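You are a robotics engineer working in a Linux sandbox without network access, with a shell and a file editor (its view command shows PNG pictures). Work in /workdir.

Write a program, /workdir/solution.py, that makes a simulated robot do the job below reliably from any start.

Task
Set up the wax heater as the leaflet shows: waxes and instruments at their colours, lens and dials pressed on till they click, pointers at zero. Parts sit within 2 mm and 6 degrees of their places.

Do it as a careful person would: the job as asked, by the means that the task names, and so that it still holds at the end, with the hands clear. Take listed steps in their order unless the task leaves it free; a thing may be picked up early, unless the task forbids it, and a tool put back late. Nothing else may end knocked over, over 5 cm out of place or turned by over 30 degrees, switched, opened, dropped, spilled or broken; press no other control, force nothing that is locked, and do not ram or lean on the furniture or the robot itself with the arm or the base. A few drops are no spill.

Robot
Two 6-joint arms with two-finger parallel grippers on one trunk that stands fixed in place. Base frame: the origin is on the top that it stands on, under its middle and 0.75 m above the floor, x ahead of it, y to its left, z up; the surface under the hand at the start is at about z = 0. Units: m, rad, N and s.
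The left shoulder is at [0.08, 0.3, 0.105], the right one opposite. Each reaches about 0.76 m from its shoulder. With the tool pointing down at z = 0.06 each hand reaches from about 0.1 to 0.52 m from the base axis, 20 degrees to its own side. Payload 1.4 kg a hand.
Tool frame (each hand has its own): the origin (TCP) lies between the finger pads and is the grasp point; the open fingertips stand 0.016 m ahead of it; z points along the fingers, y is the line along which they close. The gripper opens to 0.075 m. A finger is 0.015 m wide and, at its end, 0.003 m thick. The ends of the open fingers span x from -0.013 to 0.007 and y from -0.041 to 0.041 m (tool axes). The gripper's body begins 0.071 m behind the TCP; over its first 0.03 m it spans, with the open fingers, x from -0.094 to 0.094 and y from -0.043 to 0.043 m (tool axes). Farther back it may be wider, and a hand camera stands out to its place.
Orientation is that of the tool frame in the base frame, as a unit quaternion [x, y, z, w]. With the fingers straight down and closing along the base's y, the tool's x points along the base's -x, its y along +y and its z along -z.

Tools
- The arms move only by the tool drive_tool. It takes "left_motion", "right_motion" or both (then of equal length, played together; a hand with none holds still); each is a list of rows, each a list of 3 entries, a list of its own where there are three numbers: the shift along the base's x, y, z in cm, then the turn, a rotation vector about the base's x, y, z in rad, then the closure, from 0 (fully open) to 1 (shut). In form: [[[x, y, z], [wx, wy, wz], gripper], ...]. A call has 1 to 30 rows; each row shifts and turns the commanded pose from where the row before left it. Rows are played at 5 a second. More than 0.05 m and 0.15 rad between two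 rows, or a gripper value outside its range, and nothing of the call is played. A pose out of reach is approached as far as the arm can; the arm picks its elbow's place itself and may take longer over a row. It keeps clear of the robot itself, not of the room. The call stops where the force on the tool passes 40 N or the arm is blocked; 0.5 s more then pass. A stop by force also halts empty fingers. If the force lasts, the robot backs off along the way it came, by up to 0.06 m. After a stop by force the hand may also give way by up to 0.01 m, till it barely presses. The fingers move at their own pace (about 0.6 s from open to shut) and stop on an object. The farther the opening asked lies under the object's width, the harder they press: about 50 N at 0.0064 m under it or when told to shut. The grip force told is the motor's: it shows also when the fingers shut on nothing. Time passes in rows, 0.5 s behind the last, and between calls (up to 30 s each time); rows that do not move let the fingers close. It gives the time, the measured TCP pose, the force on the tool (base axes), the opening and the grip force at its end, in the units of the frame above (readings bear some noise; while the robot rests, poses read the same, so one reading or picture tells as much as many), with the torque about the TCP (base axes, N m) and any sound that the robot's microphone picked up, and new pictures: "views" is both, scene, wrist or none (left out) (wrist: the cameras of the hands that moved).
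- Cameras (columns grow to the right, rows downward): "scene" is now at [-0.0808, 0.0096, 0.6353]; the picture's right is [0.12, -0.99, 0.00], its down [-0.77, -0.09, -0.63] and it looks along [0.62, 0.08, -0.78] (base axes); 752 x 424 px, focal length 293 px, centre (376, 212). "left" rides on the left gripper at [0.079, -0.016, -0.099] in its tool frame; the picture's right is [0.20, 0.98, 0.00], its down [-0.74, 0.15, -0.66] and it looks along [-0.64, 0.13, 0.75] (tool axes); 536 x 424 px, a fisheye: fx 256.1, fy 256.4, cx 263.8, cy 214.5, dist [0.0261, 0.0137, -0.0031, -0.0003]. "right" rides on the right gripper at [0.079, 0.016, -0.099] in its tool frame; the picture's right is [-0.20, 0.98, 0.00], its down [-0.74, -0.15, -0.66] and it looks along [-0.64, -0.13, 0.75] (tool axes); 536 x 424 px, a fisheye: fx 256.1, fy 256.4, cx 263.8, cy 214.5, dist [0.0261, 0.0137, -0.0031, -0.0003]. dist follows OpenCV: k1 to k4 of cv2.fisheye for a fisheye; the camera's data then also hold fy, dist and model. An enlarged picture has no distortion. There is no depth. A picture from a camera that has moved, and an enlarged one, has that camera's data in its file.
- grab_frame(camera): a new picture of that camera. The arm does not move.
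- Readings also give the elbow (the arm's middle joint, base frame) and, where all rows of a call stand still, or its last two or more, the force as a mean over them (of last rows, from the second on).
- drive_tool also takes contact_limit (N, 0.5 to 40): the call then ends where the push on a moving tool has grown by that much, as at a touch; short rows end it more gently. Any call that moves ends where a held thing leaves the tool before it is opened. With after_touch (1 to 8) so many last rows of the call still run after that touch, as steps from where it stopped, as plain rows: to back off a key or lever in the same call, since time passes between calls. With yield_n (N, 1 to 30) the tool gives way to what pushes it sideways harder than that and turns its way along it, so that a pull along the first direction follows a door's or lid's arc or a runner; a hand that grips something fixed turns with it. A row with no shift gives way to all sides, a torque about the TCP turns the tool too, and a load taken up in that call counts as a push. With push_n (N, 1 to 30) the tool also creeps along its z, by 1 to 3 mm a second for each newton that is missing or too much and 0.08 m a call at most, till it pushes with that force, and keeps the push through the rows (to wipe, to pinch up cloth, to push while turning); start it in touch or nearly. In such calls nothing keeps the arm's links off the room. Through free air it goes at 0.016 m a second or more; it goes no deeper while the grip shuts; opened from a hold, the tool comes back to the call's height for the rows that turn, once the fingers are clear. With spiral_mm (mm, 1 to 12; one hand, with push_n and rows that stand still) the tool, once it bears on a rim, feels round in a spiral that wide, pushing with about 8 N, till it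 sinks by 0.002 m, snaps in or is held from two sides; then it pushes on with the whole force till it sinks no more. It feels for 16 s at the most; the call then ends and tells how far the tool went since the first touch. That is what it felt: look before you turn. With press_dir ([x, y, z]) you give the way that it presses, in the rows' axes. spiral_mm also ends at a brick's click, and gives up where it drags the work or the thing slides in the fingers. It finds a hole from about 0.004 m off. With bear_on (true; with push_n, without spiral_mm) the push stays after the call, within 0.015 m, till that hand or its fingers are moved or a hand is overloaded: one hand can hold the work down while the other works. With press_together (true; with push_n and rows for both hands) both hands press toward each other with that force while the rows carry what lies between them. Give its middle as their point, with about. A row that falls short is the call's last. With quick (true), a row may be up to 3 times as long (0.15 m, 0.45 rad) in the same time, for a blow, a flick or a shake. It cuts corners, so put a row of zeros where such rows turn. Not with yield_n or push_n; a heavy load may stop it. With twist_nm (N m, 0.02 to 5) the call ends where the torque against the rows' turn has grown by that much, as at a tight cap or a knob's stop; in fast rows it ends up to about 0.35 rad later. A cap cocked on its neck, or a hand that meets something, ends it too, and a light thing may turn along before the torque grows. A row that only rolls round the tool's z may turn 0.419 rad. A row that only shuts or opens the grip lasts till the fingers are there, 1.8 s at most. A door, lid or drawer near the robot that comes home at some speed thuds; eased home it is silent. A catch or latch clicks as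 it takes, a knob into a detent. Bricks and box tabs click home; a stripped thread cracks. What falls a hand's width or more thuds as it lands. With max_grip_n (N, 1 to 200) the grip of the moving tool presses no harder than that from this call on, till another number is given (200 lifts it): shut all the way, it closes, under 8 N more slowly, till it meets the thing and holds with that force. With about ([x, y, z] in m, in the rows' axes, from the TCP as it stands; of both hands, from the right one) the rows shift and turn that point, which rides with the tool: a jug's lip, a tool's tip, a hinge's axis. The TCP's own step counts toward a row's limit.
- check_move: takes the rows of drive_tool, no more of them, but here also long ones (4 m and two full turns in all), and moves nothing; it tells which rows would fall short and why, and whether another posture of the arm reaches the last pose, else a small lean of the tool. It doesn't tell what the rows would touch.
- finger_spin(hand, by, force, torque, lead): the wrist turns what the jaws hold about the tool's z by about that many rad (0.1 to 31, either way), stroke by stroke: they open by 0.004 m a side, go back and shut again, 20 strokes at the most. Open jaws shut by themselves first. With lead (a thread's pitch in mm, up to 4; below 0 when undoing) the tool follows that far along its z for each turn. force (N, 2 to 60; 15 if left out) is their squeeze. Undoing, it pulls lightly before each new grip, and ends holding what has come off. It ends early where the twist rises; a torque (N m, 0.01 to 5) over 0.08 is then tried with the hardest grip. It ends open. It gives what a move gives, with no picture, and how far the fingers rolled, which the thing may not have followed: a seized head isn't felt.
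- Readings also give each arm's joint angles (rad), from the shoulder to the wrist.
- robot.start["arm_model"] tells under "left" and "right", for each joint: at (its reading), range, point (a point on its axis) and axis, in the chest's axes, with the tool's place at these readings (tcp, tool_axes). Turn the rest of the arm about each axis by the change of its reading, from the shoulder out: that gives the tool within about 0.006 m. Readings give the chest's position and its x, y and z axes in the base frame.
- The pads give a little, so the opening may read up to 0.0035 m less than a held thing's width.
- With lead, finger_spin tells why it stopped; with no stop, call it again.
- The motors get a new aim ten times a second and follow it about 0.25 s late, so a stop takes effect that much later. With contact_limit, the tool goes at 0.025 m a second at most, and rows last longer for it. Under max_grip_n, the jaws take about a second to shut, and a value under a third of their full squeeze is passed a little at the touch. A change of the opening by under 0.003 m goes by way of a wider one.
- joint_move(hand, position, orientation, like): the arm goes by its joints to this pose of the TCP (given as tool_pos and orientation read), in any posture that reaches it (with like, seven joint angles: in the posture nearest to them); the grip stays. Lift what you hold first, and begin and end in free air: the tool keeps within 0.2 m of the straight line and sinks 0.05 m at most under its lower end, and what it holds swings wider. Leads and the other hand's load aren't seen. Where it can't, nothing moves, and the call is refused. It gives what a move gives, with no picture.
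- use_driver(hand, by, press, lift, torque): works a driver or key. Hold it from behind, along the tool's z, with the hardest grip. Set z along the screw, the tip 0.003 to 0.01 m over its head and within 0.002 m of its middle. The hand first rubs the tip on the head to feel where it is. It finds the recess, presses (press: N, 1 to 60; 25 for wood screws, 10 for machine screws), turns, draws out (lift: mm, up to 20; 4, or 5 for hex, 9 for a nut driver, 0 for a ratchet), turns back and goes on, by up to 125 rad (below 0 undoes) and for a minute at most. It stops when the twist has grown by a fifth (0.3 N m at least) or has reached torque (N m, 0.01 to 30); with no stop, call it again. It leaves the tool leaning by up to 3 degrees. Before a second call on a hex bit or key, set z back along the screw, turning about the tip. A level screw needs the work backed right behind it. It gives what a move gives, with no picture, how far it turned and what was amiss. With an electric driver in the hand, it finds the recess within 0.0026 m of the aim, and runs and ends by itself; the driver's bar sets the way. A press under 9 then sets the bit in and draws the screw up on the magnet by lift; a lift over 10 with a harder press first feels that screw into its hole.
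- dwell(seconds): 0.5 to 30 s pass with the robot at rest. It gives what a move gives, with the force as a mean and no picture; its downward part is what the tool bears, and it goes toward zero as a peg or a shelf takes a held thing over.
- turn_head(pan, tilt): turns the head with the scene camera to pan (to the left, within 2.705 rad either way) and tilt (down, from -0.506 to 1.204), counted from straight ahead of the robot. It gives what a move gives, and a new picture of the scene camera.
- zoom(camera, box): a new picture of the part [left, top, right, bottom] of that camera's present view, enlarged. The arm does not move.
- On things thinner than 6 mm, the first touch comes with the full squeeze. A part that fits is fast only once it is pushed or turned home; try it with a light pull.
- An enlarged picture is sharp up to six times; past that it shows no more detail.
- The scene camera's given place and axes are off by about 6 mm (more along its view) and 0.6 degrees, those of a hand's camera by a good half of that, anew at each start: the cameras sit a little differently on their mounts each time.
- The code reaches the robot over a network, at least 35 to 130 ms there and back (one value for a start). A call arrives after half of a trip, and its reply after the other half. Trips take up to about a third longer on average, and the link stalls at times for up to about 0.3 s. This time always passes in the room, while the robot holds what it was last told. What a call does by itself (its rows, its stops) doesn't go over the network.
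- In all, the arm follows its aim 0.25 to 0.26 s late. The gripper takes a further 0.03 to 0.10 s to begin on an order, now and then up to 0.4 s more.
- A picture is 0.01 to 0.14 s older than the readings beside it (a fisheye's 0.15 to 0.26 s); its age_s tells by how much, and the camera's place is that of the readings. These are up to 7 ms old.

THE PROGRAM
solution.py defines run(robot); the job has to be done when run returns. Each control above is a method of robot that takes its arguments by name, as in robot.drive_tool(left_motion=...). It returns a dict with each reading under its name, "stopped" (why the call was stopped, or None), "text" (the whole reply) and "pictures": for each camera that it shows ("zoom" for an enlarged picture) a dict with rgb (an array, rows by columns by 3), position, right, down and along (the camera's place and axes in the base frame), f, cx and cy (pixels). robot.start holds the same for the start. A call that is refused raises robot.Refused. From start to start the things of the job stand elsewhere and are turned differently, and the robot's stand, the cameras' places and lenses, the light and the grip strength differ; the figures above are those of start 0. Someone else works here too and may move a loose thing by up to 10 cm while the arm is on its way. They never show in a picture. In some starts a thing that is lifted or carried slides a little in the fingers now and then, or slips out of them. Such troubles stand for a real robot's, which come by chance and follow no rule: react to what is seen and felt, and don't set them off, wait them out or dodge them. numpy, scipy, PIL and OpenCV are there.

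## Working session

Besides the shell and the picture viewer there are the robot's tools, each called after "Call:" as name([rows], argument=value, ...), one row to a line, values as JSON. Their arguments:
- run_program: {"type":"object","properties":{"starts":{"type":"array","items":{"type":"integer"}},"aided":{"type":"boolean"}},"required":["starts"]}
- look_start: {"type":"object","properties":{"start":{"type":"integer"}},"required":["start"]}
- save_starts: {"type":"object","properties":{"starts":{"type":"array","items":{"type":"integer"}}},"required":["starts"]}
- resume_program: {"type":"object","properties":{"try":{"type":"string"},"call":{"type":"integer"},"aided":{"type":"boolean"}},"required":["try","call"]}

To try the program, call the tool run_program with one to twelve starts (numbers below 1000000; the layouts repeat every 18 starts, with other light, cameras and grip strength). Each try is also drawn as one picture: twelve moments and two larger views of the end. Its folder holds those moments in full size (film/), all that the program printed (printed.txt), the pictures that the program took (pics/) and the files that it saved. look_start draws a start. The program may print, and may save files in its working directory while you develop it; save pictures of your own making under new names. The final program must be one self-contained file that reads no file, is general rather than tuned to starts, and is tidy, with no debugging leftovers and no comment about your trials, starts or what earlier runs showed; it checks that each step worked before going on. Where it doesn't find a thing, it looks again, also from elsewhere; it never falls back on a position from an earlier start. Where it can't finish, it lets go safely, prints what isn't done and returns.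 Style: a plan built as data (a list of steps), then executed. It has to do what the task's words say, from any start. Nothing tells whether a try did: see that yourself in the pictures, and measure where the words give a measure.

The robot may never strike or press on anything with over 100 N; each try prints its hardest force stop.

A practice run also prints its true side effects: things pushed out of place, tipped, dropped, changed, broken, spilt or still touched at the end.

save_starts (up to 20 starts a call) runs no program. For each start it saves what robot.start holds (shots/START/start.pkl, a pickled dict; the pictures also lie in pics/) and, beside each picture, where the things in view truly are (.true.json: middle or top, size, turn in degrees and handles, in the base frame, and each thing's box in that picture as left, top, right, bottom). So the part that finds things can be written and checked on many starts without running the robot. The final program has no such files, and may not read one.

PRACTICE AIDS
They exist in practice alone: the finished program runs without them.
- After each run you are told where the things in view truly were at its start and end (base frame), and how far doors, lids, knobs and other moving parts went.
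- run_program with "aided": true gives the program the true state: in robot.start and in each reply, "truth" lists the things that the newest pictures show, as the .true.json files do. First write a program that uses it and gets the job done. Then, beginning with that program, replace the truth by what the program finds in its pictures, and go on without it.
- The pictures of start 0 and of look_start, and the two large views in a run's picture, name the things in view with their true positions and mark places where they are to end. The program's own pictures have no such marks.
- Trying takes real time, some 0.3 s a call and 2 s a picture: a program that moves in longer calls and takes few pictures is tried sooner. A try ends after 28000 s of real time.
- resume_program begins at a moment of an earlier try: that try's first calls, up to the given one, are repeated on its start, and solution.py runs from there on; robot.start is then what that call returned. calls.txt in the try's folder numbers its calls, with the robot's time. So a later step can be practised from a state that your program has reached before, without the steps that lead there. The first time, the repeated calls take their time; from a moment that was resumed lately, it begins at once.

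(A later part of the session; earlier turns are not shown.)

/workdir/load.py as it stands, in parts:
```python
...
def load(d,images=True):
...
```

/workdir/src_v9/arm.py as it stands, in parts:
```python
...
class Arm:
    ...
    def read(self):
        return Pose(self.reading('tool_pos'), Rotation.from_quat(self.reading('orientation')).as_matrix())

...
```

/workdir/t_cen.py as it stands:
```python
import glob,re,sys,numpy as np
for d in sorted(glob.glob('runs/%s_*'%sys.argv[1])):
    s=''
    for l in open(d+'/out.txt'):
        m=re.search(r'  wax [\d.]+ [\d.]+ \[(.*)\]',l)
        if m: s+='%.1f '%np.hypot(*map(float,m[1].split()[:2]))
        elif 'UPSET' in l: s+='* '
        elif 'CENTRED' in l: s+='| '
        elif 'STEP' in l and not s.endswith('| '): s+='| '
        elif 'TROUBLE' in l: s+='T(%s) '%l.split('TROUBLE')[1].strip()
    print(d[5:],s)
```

```bash
cd /workdir && cat src/survey.py
```

```text
# ---------------------------------------------------------------- finding things
SURE = 0.6


def chroma_of(rgb):
    log = np.log(rgb + 4.0)
    return log[..., ::2] - log[..., 1:2]


def has_colour(chroma, colour, most=0.4):
    """Where no other known colour is clearly nearer than this one."""
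    def apart(c, values):
        return np.hypot(values[..., 0] - c[0], values[..., 1] - c[1]) / (0.6 + np.hypot(*c))

    chroma = np.maximum(chroma, -1.7)
    own = apart(CHROMA[colour], chroma)
    like = own < most
    like[like] = own[like] <= np.min([apart(c, chroma[like]) for c in (*CHROMA.values(), TABLE_CHROMA * 1.4, (0, 0))], 0) + 0.04
    return like


def heater_body(pose):
    return Solid(pose @ Pose(Z * DECK / 2), HEATER_HALF)


class Chart:
    """A view redrawn as a map of a level square, for finding patches of colour."""
    CELL = 0.002

    def __init__(self, view, level, centre=(0.36, 0.0), half=(0.38, 0.9)):
        self.view, self.level = view, level
        x, y = (np.arange(c - h, c + h, self.CELL) for c, h in zip(centre, half))
        self.points = np.dstack([*np.meshgrid(x, y, indexing='ij'), np.full((len(x), len(y)), level + 0.012)])
        self.px = view.project(self.points)
        self.free = view.shows(self.points, self.px)
        self.rgb = sample(view.blurred(1 if view.f[0] < 3000 * np.linalg.norm(view.p - [*centre, 0]) else 4), self.px)
        self.chroma = chroma_of(self.rgb) - view.cast
        usual = cv2.medianBlur(self.rgb.astype(np.uint8), 51)
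        self.change = np.log(self.rgb + 8) - np.log(usual + 8.0)

    def cover(self, solids, grow=2):
        """Takes what these solids hide out of the search."""
        mask = self.view.blank()
        for solid in solids:
            self.view.paint(mask, solid.corners(), grow)
        self.free &= sample(mask, self.px) == 0

    def keep_off(self, solids):
        for solid in solids:
            self.free &= solid.distance(self.points) > 0.025

    def patch(self, colour):
        """How much each cell looks like that colour."""
        if colour == 'steel':
            like = np.tanh(np.linalg.norm(self.change, axis=2) / 0.2) ** 2
        elif colour == 'dark':
            like = (self.change.mean(2) < -0.4) & (np.linalg.norm(self.chroma, axis=2) < 0.4)
        else:
            like = has_colour(self.chroma, colour)
        return (like * self.free).astype(np.float32)

    def spots(self, colour, size, least, most):
        """The middles of the strongest patches of that colour and size."""
        heap = cv2.GaussianBlur(self.patch(colour), (0, 0), 0.4 * size / self.CELL)
        heap -= 0.5 * cv2.GaussianBlur(heap, (0, 0), 0.8 * size / self.CELL)
        found = []
        while len(found) < most and heap.max() > 0.7 * least:
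            i, j = np.unravel_index(heap.argmax(), heap.shape)
            found.append(self.points[i, j])
            cv2.circle(heap, (int(j), int(i)), int(1.1 * size / self.CELL), 0, -1)
        return found

    def block(self, mask, half, border):
        """The pose of the rectangle that mask fills best while leaving a border around it empty."""
        best, size = (-1, None), mask.shape[::-1]
        inner, outer = ((2 * np.round(np.add(half, b)[::-1] / self.CELL) + 1).astype(int) for b in (0, border))
        for angle in range(-12, 13, 2):
            M = cv2.getRotationMatrix2D((size[0] / 2, size[1] / 2), -angle, 1)
            turned = cv2.warpAffine(mask.astype(np.float32), M, size)
            full, all_round = (cv2.boxFilter(turned, -1, tuple(k), normalize=False, borderType=cv2.BORDER_CONSTANT) for k in (inner, outer))
            _, score, _, at = cv2.minMaxLoc(1.6 * full - 0.6 * all_round)
            j, i = cv2.invertAffineTransform(M) @ [*at, 1]
            best = max(best, (score, Pose(self.points[0, 0] * [1, 1, 0] + np.array([i, j, 0]) * self.CELL, rot(Z * np.radians(angle)))), key=lambda b: b[0])
        return best[1]


def pointed(view, pose):
    """The dial's pose, turned about its axis to where the picture shows its pointer."""
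    a = np.radians(np.arange(0, 360, 4))
    line = np.linspace(0.003, 0.0095, 6)[:, None, None] * np.column_stack([-np.sin(a), np.cos(a), 0 * a]) + Z * DIAL.height
    light = np.sort(sample(view.blurred(1), view.project(pose @ line)).mean(2), 0)[1:4].mean(0)
    return Pose(pose.p, pose.R @ rot(Z * a[np.argmax(light + np.roll(light, 1) + np.roll(light, -1))]))


def ringed(view, pose):
    """The stand's pose, turned over or round as far as the colours of its rings in the picture call for."""
    def doubt(turned):
        rings = [turned @ circle((x, 0, RING_TOP), 0.0075, 12, 0)[:, :3] for x in RING_X]
        facing = unit(view.p - turned.p) @ turned.up
        shown = [has_colour(chroma_of(sample(view.blurred(1), view.project(ring)[None])[0]) - view.cast, colour, 0.6)[view.shows(ring, view.project(ring))]
                 for ring, colour in zip(rings, HANDLES)]
        return 0 if facing < 0.25 else np.clip(0.25 * len(np.concatenate(shown)) - np.concatenate(shown).sum(), -36, 1)

    middle = Pose(Z * 0.014)
    return min((pose @ middle.moved(Z * 0, axis * np.pi) @ middle.inv for axis in (Z * 0, Z, X, Y)), key=doubt)


def is_wrong_end(fit):
    """Whether the fitted lens shows its dark socket where its bright dome should be, or the other way round."""
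    view, pose = fit.view, fit.pose
    facing = unit(view.p - pose.p) @ pose.up
    inner, outer = (np.median(sample(view.blurred(1), view.project(pose @ circle(Z * 0.0115 * (facing > 0), r, 16, 0)[:, :3])[None])[0, :, 0])
                    for r in (0.003, 0.0066))
    return abs(facing) > 0.35 and (inner < 0.82 * outer) == (facing > 0)


def fit_part(view, kind, poses, reach, info, screens=(), keep=1):
    """The best fit of a part near any of these poses."""
    fit = Fit(view, kind.shape, screens).near(poses, reach, info, keep)
    if kind is DIAL:
        turned = copy.copy(fit).run(pointed(view, fit.pose), info, 5)
        fit = max(fit, turned, key=lambda f: f.score)
    if kind is LENS and is_wrong_end(fit):
        fit = fit.near([fit.pose @ Pose(Z * LENS.height, rot(X * np.pi))], 0.002, info)
    return fit.run(ringed(view, fit.pose), info, 3) if kind is STAND else fit


def steeliness(fit):
    """How much the fitted pot looks like steel: grey, with light and shade, in its mouth and where it mirrors the ceiling."""
    view, pose = fit.view, fit.pose
    side = np.vstack([circle(Z * z, 0.018, 24, 0)[:, :3] for z in (0.008, 0.019, 0.03)])
    disc = np.vstack([circle(Z * 0, r, n, 0)[:, :3] for r, n in ((0.005, 6), (0.011, 12))])
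    points, to_eye = pose @ np.vstack([side, disc, disc + Z * POT.height]), unit(view.p - pose @ POT.middle)
    normals = np.vstack([side * [1, 1, 0] / 0.018, 0 * disc - Z, 0 * disc + Z]) @ pose.R.T
    is_grey = (2 * (normals @ to_eye) * normals[:, 2] - to_eye[2] > 0.1) | (np.arange(len(points)) >= len(side))
    used = is_grey & (normals @ to_eye > 0.25) & view.shows(points, view.project(points))
    for screen in fit.screens:
        used &= ~screen.hides(points, view.p)
    if used.sum() < 3:
        return 0.4
    rgb = sample(view.blurred(1), view.project(points[used])[None])[0]
    dark, light = np.percentile(rgb.mean(1) + 1, (10, 90))
    return float((np.linalg.norm(chroma_of(rgb) - view.cast - STEEL_CHROMA, axis=1) < 0.07).mean() * min(1, np.log(light / dark) / 0.2))


def purity(fit, kind):
    """The share of the fitted part's inside that has the part's colour."""
    if kind is POT:
        return steeliness(fit)
    view = fit.view
    P, u, n, tones = fit.lay(fit.pose)
    marked = (tones == fit.tones[MARKED]).all(1)
    if not marked.any() or kind is LENS and is_wrong_end(fit):
        return 0.3 * marked.any()
    at = (u + n * 0.002 * fit.scale(fit.pose.p))[marked]
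    inside = sample(view.blurred(1), at[None])[0]
    chroma = chroma_of(inside) - view.cast
    if kind.colour == 'dark':
        return float(((inside.mean(1) < 0.55 * np.percentile(view.rgb[::8, ::8], 80)) & (np.linalg.norm(chroma, axis=1) < 0.45)).mean())
    return float(has_colour(chroma, kind.colour, 0.6).mean())


def fit_resting(view, kind, poses, reach, room, screens, doubt, keep=1):
    """The best fit of a part that lies about; one that may well lie flat is taken to. doubt is that of the view's height."""
    fit = fit_part(view, kind, poses, reach, spread((0.03, 0.03, doubt + 0.001), 0.1), screens, keep)
    R, middle = kind.settled(fit.pose.R), fit.pose @ kind.middle
    under = room.level(middle if room.level(middle) > MAT else kind.seen_resting(view.p, middle, R, MAT) @ kind.middle)
    prior = kind.seen_resting(view.p, middle, R, under)
    start = prior.moved(middle - prior @ kind.middle)
    level = copy.copy(fit).run(start, spread((0.03, 0.03, doubt), (0.012, 0.012, 0.2)), max(5.0, 0.002 * fit.scale(middle)), prior)
    lowest = min(room.level(p) for p in circle(prior @ kind.middle, 0.002 + 2 * doubt, 6, 0)[:, :3])
    is_uneven = under > MAT or any(room.level(p) > lowest for p in prior @ (kind.hull[::2] * 1.2))
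    fit.score -= 0.04 if is_uneven else 0.2
    fit = max(fit, level, key=lambda f: f.score)
    fit.is_level = fit is level
    fit.under = under if fit.is_level else min((room.level(p) for p in fit.pose @ kind.hull[::2]))
    lying, overturned = {'pot': (0.9, 0.75), 'lid': (0.75, 0.75), 'plug': (1, 1), 'lens': (0.9, 1)}.get(kind.name, (1, 0.75))
    fit.score = min(fit.score, fit.cover + 0.15) if kind is POT else fit.score
    fit.score *= 1 if fit.pose.up[2] > 0.5 else lying if fit.pose.up[2] > -0.5 else overturned
    fit.score *= min(1.0, 0.3 + purity(fit, kind)) * min(1.0, 0.25 + fit.seen)
    return fit


def find_at(view, kind, point, room, screens, upright, doubt):
    """The best fit of a part that rests where the view shows point."""
    poses = [kind.seen_resting(view.p, point, R, room.level(point)) for R in kind.attitudes(upright)]
    reach = 0.03 if kind.height > 0.1 or kind is STAND else 0.024 if kind is POT else 0.008
    return fit_resting(view, kind, poses, reach, room, screens, doubt, 2)


def find_parts(chart, wanted, room, screens, doubt):
    """Looks for so many parts of each kind, standing and lying."""
    found = []
    for kind in (k for k in STOCK if wanted.get(k)):
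        spots = chart.spots(kind.colour, kind.blot, 0.2, 3 * wanted[kind] + (6 if kind.colour in ('dark', 'steel') else 1))
        for upright in (True, False):
            sure = [p for p in found if p.kind is kind and p.score > SURE and kind not in PLUGS + [LENS, STAND]]
            if len(sure) < wanted[kind]:
                fits = [find_at(chart.view, kind, point, room, screens, upright, doubt) for point in spots]
                parts = [Part(kind, f.pose, f.score) for f in fits if f.score > 0.5]
                found += [p for p in parts if sum(g.kind is kind and np.linalg.norm(g.middle - p.middle) < 0.012 for g in room.ghosts) < 2]
                found = distinct(found, wanted, chart.view.p)
        chart.cover([s for p in found if p.kind is kind and p.score > SURE for s in p.solids()], 3)
    return found


def distinct(parts, wanted, eye, known=()):
    """The known parts and the best of these finds that neither stand in one another's place nor hide behind one another."""
    kept = list(known)
    for part in sorted(parts, key=lambda p: -p.score - 0.15 * (p.kind is STAND)):
        sight = part.middle + np.linspace(-0.02, 0.06, 41)[:, None] * unit(eye - part.middle)
        clash = any(s.distance(sight).min() < 0 for other in kept for s in other.solids() if other.kind not in INSTRUMENTS)
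        clash |= any(s.distance(other.middle) < 0.003 for other in kept for s in part.solids())
        if not clash and sum(p.kind is part.kind for p in kept) < wanted.get(part.kind, 0):
            kept.append(part)
    return kept


def find_loose(view, room, wanted, known, doubt, centre, half, on_deck):
    """The wanted parts that a view shows on the table and, if asked, on the heater's deck; known: solids that are accounted for."""
    body, fitted = heater_body(room.heater), room.fitted(room.heater)
    chart = Chart(view, 0.004, centre, half)
    chart.cover([body] + fitted + BASES + BASE_PLATES + room.leaflet[:1] + known)
    chart.keep_off(room.sides)
    found = find_parts(chart, wanted, room, [body] + fitted, doubt)
    if on_deck and np.all(np.abs(room.heater.p[:2] - centre) < np.add(half, 0.05)):
        chart = Chart(view, DECK, room.heater.p[:2], (0.14, 0.14))
        chart.cover(fitted + known + [s for part in found if part.score > SURE for s in part.solids()])
        chart.free &= body.distance(chart.points) < 0.016
        found += find_parts(chart, wanted, room, fitted, doubt)
    return [part for part in distinct(found, wanted, view.p) if part.score > 0.55]


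def refind_heater(view, room, reach):
    """The heater, within reach of where it was."""
    turns = (0, -0.15, 0.15, -0.3, 0.3, -0.45, 0.45)[:7 if reach > 0.05 else 1]
    fit = Fit(view, room.heater_shape()).near([room.heater.moved(Z * 0, Z * a) for a in turns], reach, spread(0.015, 0.08), 3)
    wider = copy.copy(fit).run(fit.pose if reach > 0.03 else room.heater, spread(0.02, 0.08), 0.04 * view.f[0])
    return max(fit, wider, key=lambda f: f.score)


def find_heater(view):
    """The heater, from pairs of its coloured wells or bars."""
    chart = Chart(view, DECK - 0.012)
    spots = [(x, p) for x, colour in zip(WELL_X, WAXES) for size in (0.03, 0.008) for p in chart.spots(colour, size, 0.2, 4)]
    poses = []
    for xa, a in spots:
        for xb, b in spots:
            if xb - xa > 0.1 and abs(np.linalg.norm(b - a) - (xb - xa)) < 0.008:
                R = rot(Z * np.arctan2(b[1] - a[1], b[0] - a[0]))
                poses += [Pose(a - R @ [xa, y, DECK], R) for y in (WELL_Y, -0.0285)]
    return Fit(view, HeaterShape()).near(poses, 0.008, spread(0.015, 0.04), 3) if poses else None


PLATE = Marks([segment((*a, 0.002), (*b, 0.002), 0.002, MARKED) for a, b in (
    ((-0.035, 0.025), (-0.035, -0.023)), ((-0.029, -0.03), (0.029, -0.03)), ((0.035, -0.023), (0.035, 0.025)))], [DARK_TONE])


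def true_eye(view, heater):
    """The scene camera's place, set right by the arms' base plates and by the heater standing flat."""
    given = Pose(view.p, view.R)
    sightings = [(given, spread(0.007, 0.011)), heater.sighting(flat(heater.pose), spread((1, 1, 0.001), (0.008, 0.008, 1)))]
    for hand, s in SIDE.items():
        end = Pose(foot(hand) - s * Y * 0.07, rot(Z * np.pi * (s < 0)))
        plate = Fit(view, PLATE).near([end], 0.025, spread(0.01, 0.01))
        if plate.score > 0.6:
            sightings.append(plate.sighting(end, spread(0.0005, 0.1)))
    step = np.linalg.solve(sum(info for _, info in sightings), sum(info @ eye.minus(given) for eye, info in sightings))
    return given.moved(step[:3], step[3:])


def find_furniture(chart, table):
    """The two square mats, and the leaflet as a leaning board with its prop."""
    light = chart.rgb.mean(2) / np.median(chart.rgb.mean(2)[table])
    neutral = (np.linalg.norm(chart.chroma - (-0.015, 0.03), axis=2) < 0.11) & chart.free
    on_table = spread((0.02, 0.02, 1e-4), (1e-3, 1e-3, 0.05))
    grey, mats = neutral & (light > 0.4) & (light < 0.92), []
    for _ in range(2):
        pose = Fit(chart.view, MatShape()).near([chart.block(grey, (0.13, 0.13), 0.02)], 0.012, on_table).pose
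        mats.append(Solid(flat(pose), (0.13, 0.13, MAT)))
        neutral &= mats[-1].distance(chart.points) > 0.015
        grey &= neutral
    edge = Marks([segment((0, 0.21, 0.001), (0, -0.21, 0.001), 0.005, 0), segment((0, -0.21, 0), (0.035, -0.21, 0.1), 0.004, 0),
                  segment((0.035, 0.21, 0.1), (0, 0.21, 0), 0.004, 0)], [[-2, 0, 6, 0, 1]])
    pose = chart.block(neutral & (chart.points[..., 0] > 0.42), (0.06, 0.215), 0.03)
    poses = [pose @ Pose((x, 0, 0), rot(Z * a)) for x in (-0.06, -0.1) for a in np.radians((-3, -1.5, 0, 1.5, 3))]
    pose = Fit(chart.view, edge).near(poses, 0.03, on_table, 2).pose
    board = pose @ Pose(Z * 0, rot(Y * 0.33)) @ Pose((0.006, 0, 0.15))
    return mats, [Solid(board, (0.008, 0.213, 0.155)), Solid(pose @ Pose((0.16, 0, 0)), (0.06, 0.21, 0.28))]


def table_cast(view, centre, half, solids=()):
    """A camera's colour cast, from the table top that it sees in that rectangle beside these solids."""
    chart = Chart(view, -0.012, centre, half)
    chart.cover(solids, 8)
    bare = chart.free & (chart.rgb.max(2) < 245) & (chart.rgb.mean(2) > 25)
    return view.cast + (np.median(chart.chroma[bare], 0) - TABLE_CHROMA if bare.sum() > 100 else 0)


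def find_sides(chart, table):
    """Blocks that stand for the next table on the left and for the wall on the right."""
    table = cv2.morphologyEx(table.astype(np.uint8), cv2.MORPH_OPEN, np.ones((7, 7))) > 0
    rows = [i for i in range(0, len(table), 4) if table[i].any()]
    sides = []
    for s, height in ((1, 0.05), (-1, 1.0)):
        ends = chart.view.on_level(np.array([chart.px[i][table[i]][::-s][0] for i in rows]), 0.0)
        sides.append(Solid(Pose(Y * s * (np.percentile(s * ends[:, 1], 80) + 0.5)), (2, 0.5, height)))
    return sides


def chart_room(view, room, arms):
    """Finds what the scene camera's view shows of the heater and the furniture; tells whether the heater is there."""
    view.cast = table_cast(view, (0.17, 0), (0.07, 0.25))
    if room.eye is None:
        heater = find_heater(view)
        if heater is None or heater.score < 0.45:
            return False
        room.eye = true_eye(view, heater)
        room.heater = flat(room.eye @ Pose(view.p, view.R).inv @ heater.pose)
    view.p, view.R = room.eye.p, room.eye.R
    if room.sides:
        heater = max((refind_heater(view, room, reach) for reach in (0.008, 0.12)), key=lambda f: f.score)
        if heater.score < 0.4:
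            return False
        if np.linalg.norm(heater.pose.minus(room.heater) * [1, 1, 0, 0, 0, 0.1]) > 0.004:
            room.heater = flat(heater.pose)
    chart = Chart(view, 0.004)
    chart.cover([heater_body(room.heater)] + room.fitted(room.heater) + BASES + BASE_PLATES + arms)
    table = (np.linalg.norm(chart.chroma - TABLE_CHROMA, axis=2) < 0.08) & chart.free
    room.sides = room.sides or find_sides(chart, table)
    chart.keep_off(room.sides)
    room.mats, room.leaflet = find_furniture(chart, table)
    return True
```

```bash
cd /workdir && cat src/arm.py src/motion.py
```

```text
# ---------------------------------------------------------------- the arms
OPENING, TIP = 0.075, 0.016
STIFFNESS = np.array([80, 80, 80, 10, 10, 10])


def jacobian(hand, q, point):
    shoulder, elbow, wrist, centre, _, R = chain(hand, q)
    s = SIDE[hand]
    turned = rot(-s * Z * q[0])
    roll = turned @ rot(Y * (q[1] + q[2] + q[3] - np.pi))[:, 0]
    axes = np.array([-s * Z, *[turned[:, 1]] * 3, s * roll, -s * R[:, 2]])
    return np.vstack([np.cross(axes, point - np.array([foot(hand), shoulder, elbow, wrist, centre, centre])).T, axes.T])


def fused(given, sightings):
    """The pose that agrees best with several sightings of it, and its information matrix."""
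    info = sum(weight for _, weight in sightings)
    step = np.linalg.solve(info, sum(weight @ pose.minus(given) for pose, weight in sightings))
    return given.moved(step[:3], step[3:]), info


class Arm:
    """One arm. Its joints' zeros, the stand of its foot and its camera's seat are estimated from what the camera sees."""

    def __init__(self, link, hand):
        self.link, self.hand = link, hand
        self.zero, self.base, self.datum, self.sightings = np.zeros(6), Pose(Z * 0), np.zeros(3), []
        self.closure, self.cast = 0.0, np.zeros(2)
        self.command, self.rests = self.read(), 2
        self.lens = View(link.last['pictures'][hand])
        self.given_mount = self.mount = self.read().inv @ Pose(self.lens.p, self.lens.R)
        self.mount_prior = (self.given_mount, spread(0.004, 0.005))

    def reading(self, name):
        return self.link.last[f'{self.hand}_{name}']

    def read(self):
        return Pose(self.reading('tool_pos'), Rotation.from_quat(self.reading('orientation')).as_matrix())

    def motors(self, read=None):
        q = ik(self.hand, read or self.read())
        return np.delete(self.reading('joint angles'), 2) if np.isnan(q).any() else q

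    def tool_at(self, motors):
        """Where the tool truly is at these motor angles."""
        return self.base @ fk(self.hand, motors + self.zero)

    def tool(self, read=None):
        return self.tool_at(self.motors(read))

    def solve(self, pose):
        """The motor angles that truly put the tool at pose."""
        return ik(self.hand, self.base.inv @ pose) - self.zero

    def rows(self, path, pace):
        """Rows from the present command along a path of motor angles; pace is the longest step."""
        poses, q = [], self.motors(self.command)
        for goal in path:
            probe = [fk(self.hand, q + (goal - q) * t) for t in np.linspace(0, 1, 7)]
            steps = np.array([b.minus(a) for a, b in zip(probe, probe[1:])])
            need = np.maximum(np.linalg.norm(steps[:, :3], axis=1) / pace, np.linalg.norm(steps[:, 3:], axis=1) / 0.13)
            n = max(1, int(np.ceil(need.max() * 6)))
            poses += [fk(self.hand, q + (goal - q) * k / n) for k in range(1, n + 1)]
            q = goal
        steps = [b.minus(a) for a, b in zip([self.command] + poses, poses)]
        return [[(d[:3] * 100).tolist(), d[3:].tolist(), self.closure] for d in steps], poses[-1]

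    def follow(self, path, pace=0.04, rest=0, **options):
        """Drives along a path of motor angles; tells why it was stopped, if it was."""
        return self.link.drive({self: path}, pace, rest, **options)

    def rest(self):
        """Takes in that the arm stands free where it was told to: after a stop, its command is known only roughly."""
        self.rests = min(self.rests + 1, 6)
        self.command = self.command.moved(*np.split(self.read().minus(self.command) / self.rests, 2))

    def pushing(self, motors, point, force):
        """The command under which the arm, held at these motor angles, pushes with that force at that point."""
        return motors + jacobian(self.hand, motors + self.zero, point)[:3].T @ force / STIFFNESS

    def reaches(self, path):
        """Whether the robot's guard against hitting itself lets the arm follow a path of motor angles."""
        path = [self.motors(self.command), *path]
        counts = [np.abs(b - a).max() for a, b in zip(path, path[1:])]
        counts = [1 + int(count / max(0.12, sum(counts) / (30 - len(path)))) for count in counts]
        poses = [self.command] + [fk(self.hand, q) for a, b, n in zip(path, path[1:], counts) for q in np.linspace(a, b, n + 1)[1:]]
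        rows = [[(d[:3] * 100).tolist(), d[3:].tolist(), self.closure] for d in (b.minus(a) for a, b in zip(poses, poses[1:]))]
        return 'fall short' not in self.link.call('check_move', **{self.hand + '_motion': rows})['text']

    def picture(self, point, radius):
        """A view of the hand's camera at its true place, enlarged around a ball, with the fingers masked."""
        view = self.link.zoom(self.hand, self.lens, (self.tool() @ self.mount).inv @ point, radius)
        view.read = Pose(view.p, view.R) @ self.given_mount.inv
        self.place(view)
        view.mask, view.cast = view.blank(), self.cast
        for finger in Fingers(self.reading('grip_width')).both:
            view.paint(view.mask, view.tool @ finger.rings.reshape(-1, 3), 2 + 0.006 * view.f[0])
        return view

    def place(self, view):
        view.tool = self.tool(view.read)
        eye = view.tool @ self.mount
        view.p, view.R = eye.p, eye.R

    def find_fingers(self):
        """Learns from a picture of the fingers where the camera sits on the hand."""
        view, origin = self.picture(self.tool() @ (Z * 0.005), 0.05), Pose(Z * 0)
        view.p, view.R, view.mask = self.mount.p, self.mount.R, None
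        fit = Fit(view, Fingers(self.reading('grip_width'))).near([origin], 0.012, spread(0.005, 0.002))
        if fit.score > 0.45:
            self.mount_prior = fused(self.mount, [self.mount_prior, fit.sighting(origin, spread(0.0003, 1.0))])
            self.mount = self.mount_prior[0]
        say('fingers', self.hand, fit.score, self.mount.minus(self.given_mount) * 1000)
        return fit.score > 0.45

    def learn(self, fit, known, doubt, is_datum=False):
        """Takes in that the fitted thing is at known, to within doubt; gives where it now appears to be.
        All datum sightings are of one thing, whose place on the table is estimated along with the arm."""
        view = fit.view
        eye, info = fit.sighting(known, doubt)
        seen = Pose(view.p, view.R).inv @ fit.pose
        datum = np.array([[*X, 0, 0, 0], [*Y, 0, 0, 0], [*np.cross(Z, eye.p - known.p), *Z]]).T * is_datum
        self.sightings.append((self.motors(view.read), eye, info - info @ np.linalg.solve(info + spread(0.0007, 0.003), info), datum))
        keep('sighting', self.hand, self.sightings[-1], self.mount_prior)
        self.adjust()
        self.place(view)
        return Pose(view.p, view.R) @ seen

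    def slopes(self, motors, point):
        """How a point of the hand shifts and turns with the joints' zeros and the foot's stand."""
        lever = np.eye(6)
        lever[:3, 3:] = np.cross(np.eye(3), point - self.base @ foot(self.hand)).T
        return np.hstack([jacobian(self.hand, motors + self.zero, self.base.inv @ point), lever])

    def adjust(self):
        """Finds the zeros, the stand, the camera's seat and the datum that agree best with all sightings,
        and with the fingertips lying within some millimetres of their reading in the middle of the arm's field."""
        (seat, seat_info), nominal = self.mount_prior, Pose(foot(self.hand))
        middle = Pose(nominal.p + [0.337, 0, 0.12], tool_axes(0, 0))
        for turn in range(4):
            stand, tip = self.base @ nominal, self.tool(middle).p
            H = np.diag(1 / np.array([0.05] * 6 + [0.011, 0.004, 0.005, 0.007, 0.018, 0.005] + [1] * 6 + [0.0015, 0.0015, 0.005]) ** 2)
            H[12:18, 12:18] = seat_info
            g = -H @ np.concatenate([self.zero, stand.minus(nominal), self.mount.minus(seat), self.datum])
            J = self.slopes(self.motors(middle), tip)[:3]
            H[:12, :12] += J.T @ J / 0.002 ** 2
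            g[:12] += J.T @ (middle.p - tip) / 0.002 ** 2
            for q, eye, weight, datum in self.sightings:
                tool = self.tool_at(q)
                camera = tool @ self.mount
                J = np.hstack([self.slopes(q, camera.p), np.kron(np.eye(2), tool.R), -datum])
                miss = eye.minus(camera) + datum @ self.datum
                weight = weight / (1 + (miss @ weight @ miss / 20 if turn else 0))
                H += J.T @ weight @ J
                g += J.T @ weight @ miss
            d = np.linalg.solve(H, g)
            self.zero, self.base = self.zero + d[:6], stand.moved(d[6:9], d[9:12]) @ nominal.inv
            self.mount, self.datum = self.mount.moved(d[12:15], d[15:18]), self.datum + d[18:]


class Link:
    """The robot's controls, with the newest readings and the sounds heard."""

    def __init__(self, robot):
        self.robot, self.last, self.heard = robot, robot.start, ''

    def call(self, name, **arguments):
        reply = getattr(self.robot, name)(**arguments)
        if 'left_tool_pos' in reply:
            self.last = reply
        self.heard += str(reply.get('heard', ''))
        return reply

    def drive(self, paths, pace=0.04, rest=0, **options):
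        rows, ends = {}, {}
        for arm, path in paths.items():
            rows[arm], ends[arm] = arm.rows(path, pace)
        n = max(len(r) for r in rows.values()) + rest
        for arm in rows:
            rows[arm] += [[[0, 0, 0], [0, 0, 0], arm.closure]] * (n - len(rows[arm]))
        for i in range(0, n, 30):
            reply = self.call('drive_tool', **{arm.hand + '_motion': r[i:i + 30] for arm, r in rows.items()}, **options)
            stopped = reply['stopped'] or ('out of reach' if 'out of reach' in reply['text'] else None)
            if stopped:
                for arm in rows:
                    arm.command, arm.rests = arm.read(), 0
                return stopped
        for arm in rows:
            arm.command = ends[arm]
        return None

    def zoom(self, camera, whole, local, radius):
        """An enlarged view around a ball given in the camera's own axes."""
        half = np.tan(np.arcsin(min(0.85, radius / np.linalg.norm(local))))
        across = unit(np.cross(Y, local))
        ring = unit(local) + half * np.array([across, -across, np.cross(unit(local), across), np.cross(across, unit(local))])
        px = whole.pixels(ring) + 0.5
        size = whole.rgb.shape[1::-1]
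        low, high = np.clip(px.min(0), 0, np.subtract(size, 20)), np.clip(px.max(0), 20, size)
        box = [float(v) for v in (*low, *np.maximum(high, low + 20))]
        return View(self.call('zoom', camera=camera, box=box)['pictures']['zoom'])


# ---------------------------------------------------------------- moving
class Trouble(Exception):
    """Something went otherwise than planned."""


SHAKE = np.outer([20, -17, 14, -11, 9, -7, 5, 0], [1, 1, -1, 1, 1, 1]) / 1000
GRIP_FORCE, FIRM_GRIP_FORCE = 22, 45


class Mover:
    """Moves one arm at a time; the other waits, drawn back. held: the move whose part is in the hand."""

    def __init__(self, robot):
        self.link = Link(robot)
        self.arms = [Arm(self.link, hand) for hand in SIDE]
        self.room = Room()
        self.busy, self.held = None, None

    @staticmethod
    def parked(arm):
        return ik(arm.hand, polar(arm.hand, 0.2, 0, 0.5, np.pi / 2))

    @staticmethod
    def check(stopped):
        if stopped:
            raise Trouble(stopped)

    def use(self, arm):
        if self.busy not in (None, arm):
            self.park()
        self.busy = arm

    def way(self, arm, goal):
        """A path through free air to these motor angles that the robot lets the arm take, or None."""
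        self.use(arm)
        balls = hand_balls(arm.hand, arm.reading('grip_width'))
        if self.held:
            balls = np.vstack([balls, np.pad(self.held.hold @ self.held.part.kind.hull[::3], ((0, 0), (0, 1)))])
        for least in (0, 4, 5, 6):
            path = route(arm, goal, balls, self.room.solids(), least)
            if not self.is_near(arm, tools_along(arm, [arm.motors()] + path)) or arm.reaches(path):
                return path
        return None

    def travel(self, arm, goal):
        path = self.way(arm, goal)
        self.check(arm.follow(path, rest=2) if path else 'no way there')

    def hover(self, arm, tool, height):
        """Takes the tool to that height above a pose, or as near to it as the arm reaches."""
        goals = arm.solve(stack([raised(tool, height * share) for share in (1, 0.8, 0.6)]))
        if joint_margin(goals).max() < 0:
            raise Trouble('out of reach')
        self.travel(arm, goals[np.argmax(joint_margin(goals) >= 0)])

    def park(self):
        if self.busy:
            self.travel(self.busy, self.parked(self.busy))
        self.busy = None

    @staticmethod
    def is_near(arm, tools):
        """Whether the hand comes near the robot itself at any of these poses."""
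        return clearance(tools, hand_balls(arm.hand, 0.05), COLUMNS, 0.055, False).min() < 0.055

    def allows(self, arm, tool, span, spare=0.003):
        """Whether the robot lets the fingers come down around span at a tool pose, and at one by spare nearer to itself."""
        column = min(COLUMNS[:-1], key=lambda solid: solid.distance(tool.p))
        ways = stack([raised(tool, h).moved(unit((column.pose.p - tool.p) * [1, 1, 0]) * spare) for h in (RISE, 0.02, -0.002)])
        if not self.is_near(arm, ways):
            return True
        self.use(arm)
        self.spread_to(arm, span + 2 * GAP)
        goals = arm.solve(ways)
        return joint_margin(goals).min() > -0.03 and arm.reaches([vias(arm, arm.motors())[-1], vias(arm, goals[0])[-1], *goals])

    @staticmethod
    def line(arm, tool):
        """Motor angles along the straight way from the present command to a tool pose."""
        start = arm.tool(arm.command)
        d = tool.minus(start)
        n = 1 + int(np.linalg.norm(d[:3]) / 0.02)
        path = arm.solve(stack([start.moved(d[:3] * k / n, d[3:] * k / n) for k in range(1, n + 1)]))
        if joint_margin(path).min() < -0.03:
            raise Trouble('out of reach')
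        return list(path)

    def shift(self, arm, way, pace=0.008):
        self.check(arm.follow(self.line(arm, arm.tool(arm.command).moved(way)), pace))

    def settle(self, arm, tool, tolerance=0.001, shake=SHAKE):
        """Goes straight to a tool pose. A fading shake at the end lets the joints slip through their friction."""
        path, trim = self.line(arm, tool), np.zeros(6)
        for _ in range(4):
            stopped = arm.follow(path[:-1] + list(path[-1] + trim + shake), pace=0.02)
            if stopped == 'out of reach':
                shake = shake / 2
            else:
                self.check(stopped)
            miss = tool.minus(arm.tool())[:3]
            say('  settle', miss * 1000)
            if np.linalg.norm(miss[:2]) < 0.004 and miss[2] > -0.003 or arm.rests < 3:
                arm.rest()
            if np.linalg.norm(miss * [1, 1, 0.6]) < tolerance:
                return
            path, trim = path[-1:], trim + np.clip(0.5 * (path[-1] - arm.motors()), -0.005, 0.005) * (arm.rests > 3)
        if np.linalg.norm(miss) > 0.005:
            raise Trouble('the hand is held up')

    @staticmethod
    def open_to(arm, opening, force=GRIP_FORCE):
        arm.closure = float(np.clip(1 - opening / OPENING, 0, 1))
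        arm.follow([arm.motors(arm.command)], max_grip_n=force)

    def spread_to(self, arm, opening):
        """Sets the empty fingers, unless they stand about so already."""
        if abs(arm.reading('grip_width') - min(opening, OPENING)) > 0.003:
            self.open_to(arm, opening)

    def withdraw(self, arm, height=RISE):
        """Lifts the hand straight up, as far as it can."""
        for share in (1, 0.8, 0.6, 0.3):
            goal = raised(arm.tool(), height * share)
            if joint_margin(arm.solve(goal)) > 0 and joint_margin(arm.solve(arm.tool(arm.command))) > -0.03:
                return arm.follow(self.line(arm, goal), pace=0.015, rest=2)
        return arm.follow([arm.motors() - [0, 0.12, 0, 0, 0, 0]], pace=0.015)

    def holds(self):
        """Whether the fingers' opening still tells of the part."""
        return self.held is not None and -0.005 < self.held.arm.reading('grip_width') - self.held.width < 0.004
```

```bash
cd /workdir && python3 - <<'E'
import glob,re
for d in sorted(glob.glob('runs/0[1-3]*_start*')):
    try: t=open(d+'/out.txt').read()
    except: continue
    big=[]
    for m in re.finditer(r'\[(\d+)\]   heater ([\d.]+) ([\d.]+) \[([^\]]*)\]',t):
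        v=[float(x) for x in m.group(4).split()]
        if (v[0]**2+v[1]**2)**.5>22 and float(m.group(2))>0.65: big.append((int(m.group(1)),float(m.group(2)),v[:2],v[5]))
    sv=re.findall(r'survey \[([^\]]*)\]',t)
    sv=[[float(x) for x in s.split()][:2] for s in sv]
    mv=max([((a[0]-sv[0][0])**2+(a[1]-sv[0][1])**2)**.5 for a in sv] or [0])
    if big or mv>8: print(d,big[:4],round(mv))
E
```

```text
runs/014_start3 [(27, 0.786, [-4.1, 28.7], 0.4)] 0
runs/014_start5 [(16, 0.899, [-6.7, -23.5], -8.3)] 0
runs/015_start11 [(16, 0.823, [-6.4, -24.0], -12.7)] 4
runs/015_start23 [(661, 0.679, [-42.5, 3.4], -218.1)] 0
runs/016_start15 [(16, 0.835, [-8.0, 23.0], 6.6)] 1
runs/017_start21 [(27, 0.775, [-2.9, 28.8], -12.4)] 0
runs/017_start33 [(16, 0.849, [-8.9, 24.4], 6.9)] 0
runs/018_start57 [(27, 0.77, [-3.3, 27.8], -19.5)] 4
runs/018_start65 [(16, 0.842, [-5.6, -24.2], -12.3)] 3
runs/020_start3 [(27, 0.79, [-3.9, 28.5], -9.6)] 0
runs/022_start5 [(16, 0.902, [-5.4, -21.8], -12.4)] 0
runs/024_start101 [(16, 0.846, [-5.9, -25.6], -9.6)] 3
runs/024_start105 [(16, 0.772, [-8.0, 24.8], 8.6)] 1
runs/024_start93 [(27, 0.821, [-4.1, 28.6], -11.0)] 0
runs/031_start113 [(16, 0.904, [-6.4, -22.1], -3.1)] 0
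runs/031_start119 [(16, 0.883, [-5.4, -24.6], -16.5)] 0
runs/031_start125 [(24, 0.915, [-55.5, -17.3], 18.6), (27, 0.913, [-60.8, -13.6], 48.0), (462, 0.717, [46.0, 6.2], -40.1)] 59
```

```bash
cd /workdir && python3 - <<'E'
import glob,re,numpy as np
n=0
for d in sorted(glob.glob('runs/019_start*')+glob.glob('runs/024_start*')+glob.glob('runs/031_start*')+glob.glob('runs/018_start*')+glob.glob('runs/017_start*')):
    t=open(d+'/out.txt').read()
    t=t[t.find('calibrated right'):]
    L=[]
    for m in re.finditer(r'\[(\d+)\]   heater ([\d.]+) ([\d.]+) \[([^\]]*)\]',t):
        v=np.array([float(x) for x in m.group(4).split()]);n+=1
        k=np.linalg.norm(v*[1,1,1,.15,.15,.15])
        if k>8 or float(m.group(2))<0.55: L.append((int(m.group(1)),float(m.group(2)),round(k)))
    if L: print(d,L[:12])
print(n)
E
for d in runs/031_start*; do python3 - $d <<'E'
import sys,pickle
L=pickle.load(open(sys.argv[1]+'/log.pkl','rb'))
ks=set()
for i,(c,a,r) in enumerate(L):
    for k in r:
        if 'leant' in k or 'out of reach' in k: print(sys.argv[1],i,k[:100])
E
done; python3 t_cen.py 031 2>&1 | cut -c1-220; sed -n 1,200p src/cam.py | grep -n "def stitch" -A22; cat src/faults.py
```

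```text
runs/017_start21 [(504, 0.868, 9)]
runs/024_start93 [(577, 0.921, 9)]
runs/031_start125 [(51, 0.476, 51), (54, 0.243, 24), (462, 0.717, 47), (489, 0.642, 68), (493, 0.309, 16), (517, 0.414, 46), (520, 0.409, 47), (544, 0.227, 17), (548, 0.243, 18), (572, 0.405, 54), (575, 0.327, 49), (599, 0.27, 21)]
2464
runs/031_start120 123 left hand out of reach, approached as far as the arm can
runs/031_start120 124 left hand out of reach, approached as far as the arm can
031_start108 | T(no pot where it was seen) | 0.2 | 0.7 | 0.7 | 0.6 | 
031_start110 | 2.0 1.4 0.2 | 0.7 | 0.1 | 1.1 | T(stopped in row 9 (right hand): the held thing left the tool; the commanded pose is now the measured one) | 
031_start113 | 0.9 | 1.4 0.9 | 0.4 | 0.6 | 
031_start117 | T(no pot where it was seen) | 0.8 | 0.6 | 1.2 | 0.6 | 
031_start119 | 0.6 | 0.8 | 1.4 1.0 | 1.2 | 
031_start120 | T(out of reach) | T(no plug where it was seen) | 1.2 | 1.0 | 0.8 | 1.5 1.0 | 
031_start122 | 0.7 | 1.0 | 0.3 | T(the plug is not in the hand) | T(no plug where it was seen) | 1.0 | 
031_start123 | 0.6 | 2.0 1.3 0.6 | 1.0 | 0.6 | 
031_start125 | T(the heater is not where it was) | T(the heater is not where it was) | T(no pot where it was seen) | 0.8 | 1.1 | 1.1 | 0.7 | T(the heater is not where it was) | T(the heater is not where it was) | T(the h
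76:def stitch(views, f):
77-    """One view from enlarged pictures of the same camera."""
78-    ends = np.array([[-v.c / v.f, (np.array(v.rgb.shape[1::-1]) - 1 - v.c) / v.f] for v in views])
79-    low, high = ends[:, 0].min(0), ends[:, 1].max(0)
80-    whole, size = copy.copy(views[0]), tuple(int(n) for n in (high - low) * f)
81-    whole.f, whole.c, whole.blurs = np.array([f, f], float), -low * f, {}
82-    total, weight = np.zeros((*size[::-1], 3), np.float32), np.zeros(size[::-1], np.float32)
83-    for v in views:
84-        k = f / v.f[0]
85-        M = np.column_stack([np.eye(2) * k, whole.c - k * v.c])
86-        fade = cv2.distanceTransform(np.pad(np.ones(np.subtract(v.rgb.shape[:2], 2), np.uint8), 1), cv2.DIST_L1, 3)
87-        fade = cv2.warpAffine(fade + 0.01, M, size)
88-        total += cv2.warpAffine(v.rgb, M, size, borderMode=cv2.BORDER_REPLICATE) * fade[..., None]
89-        weight += fade
90-    whole.rgb = (total / (weight[..., None] + 1e-9) + 0.5).astype(np.uint8)
91-    return whole

# ---- development only: a short plan in which each part is let fall once, somewhere on its way
_full_plan = make_plan
def make_plan():
    p = _full_plan()
    return [p[i] for i in (0, 1, 4, 8, 12, 13, 15, 16, 17)]
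_travel, _fallen, _rng = Mover.travel, {}, []
def travel(self, arm, goal):
    if not _rng: _rng.append(np.random.default_rng(int(abs(self.link.robot.start['left_tool_pos'][2]) * 1e4 + abs(self.link.robot.start['right_tool_pos'][2]) * 1e6)))
    kind = self.held and self.held.part.kind
    key = kind and (kind, sum(s.kind is kind for s in self.room.done))
    if kind and key not in _fallen and self.holds():
        _fallen[key] = 1
        path = self.way(arm, goal)
        qs = [arm.motors()] + path
        qs = [a + (b - a) * t for a, b in zip(qs, qs[1:]) for t in np.arange(8) / 8] + [qs[-1]]
        share = _rng[0].choice([0, 0, _rng[0].random(), _rng[0].random(), 1])
        n = int(share * (len(qs) - 1))
        if n: self.check(arm.follow(qs[1:n + 1]))
        arm.closure = float(np.clip(1 - (self.held.width + 0.003) / OPENING, 0, 1))
        arm.follow(qs[n:n + 3])
        arm.closure = 1.0
        arm.follow([arm.motors(arm.command)], rest=3)
        say('FAULT', kind.name, share, arm.tool().p * 1000)
        raise Trouble('the held thing left the tool')
    return _travel(self, arm, goal)
Mover.travel = travel
```

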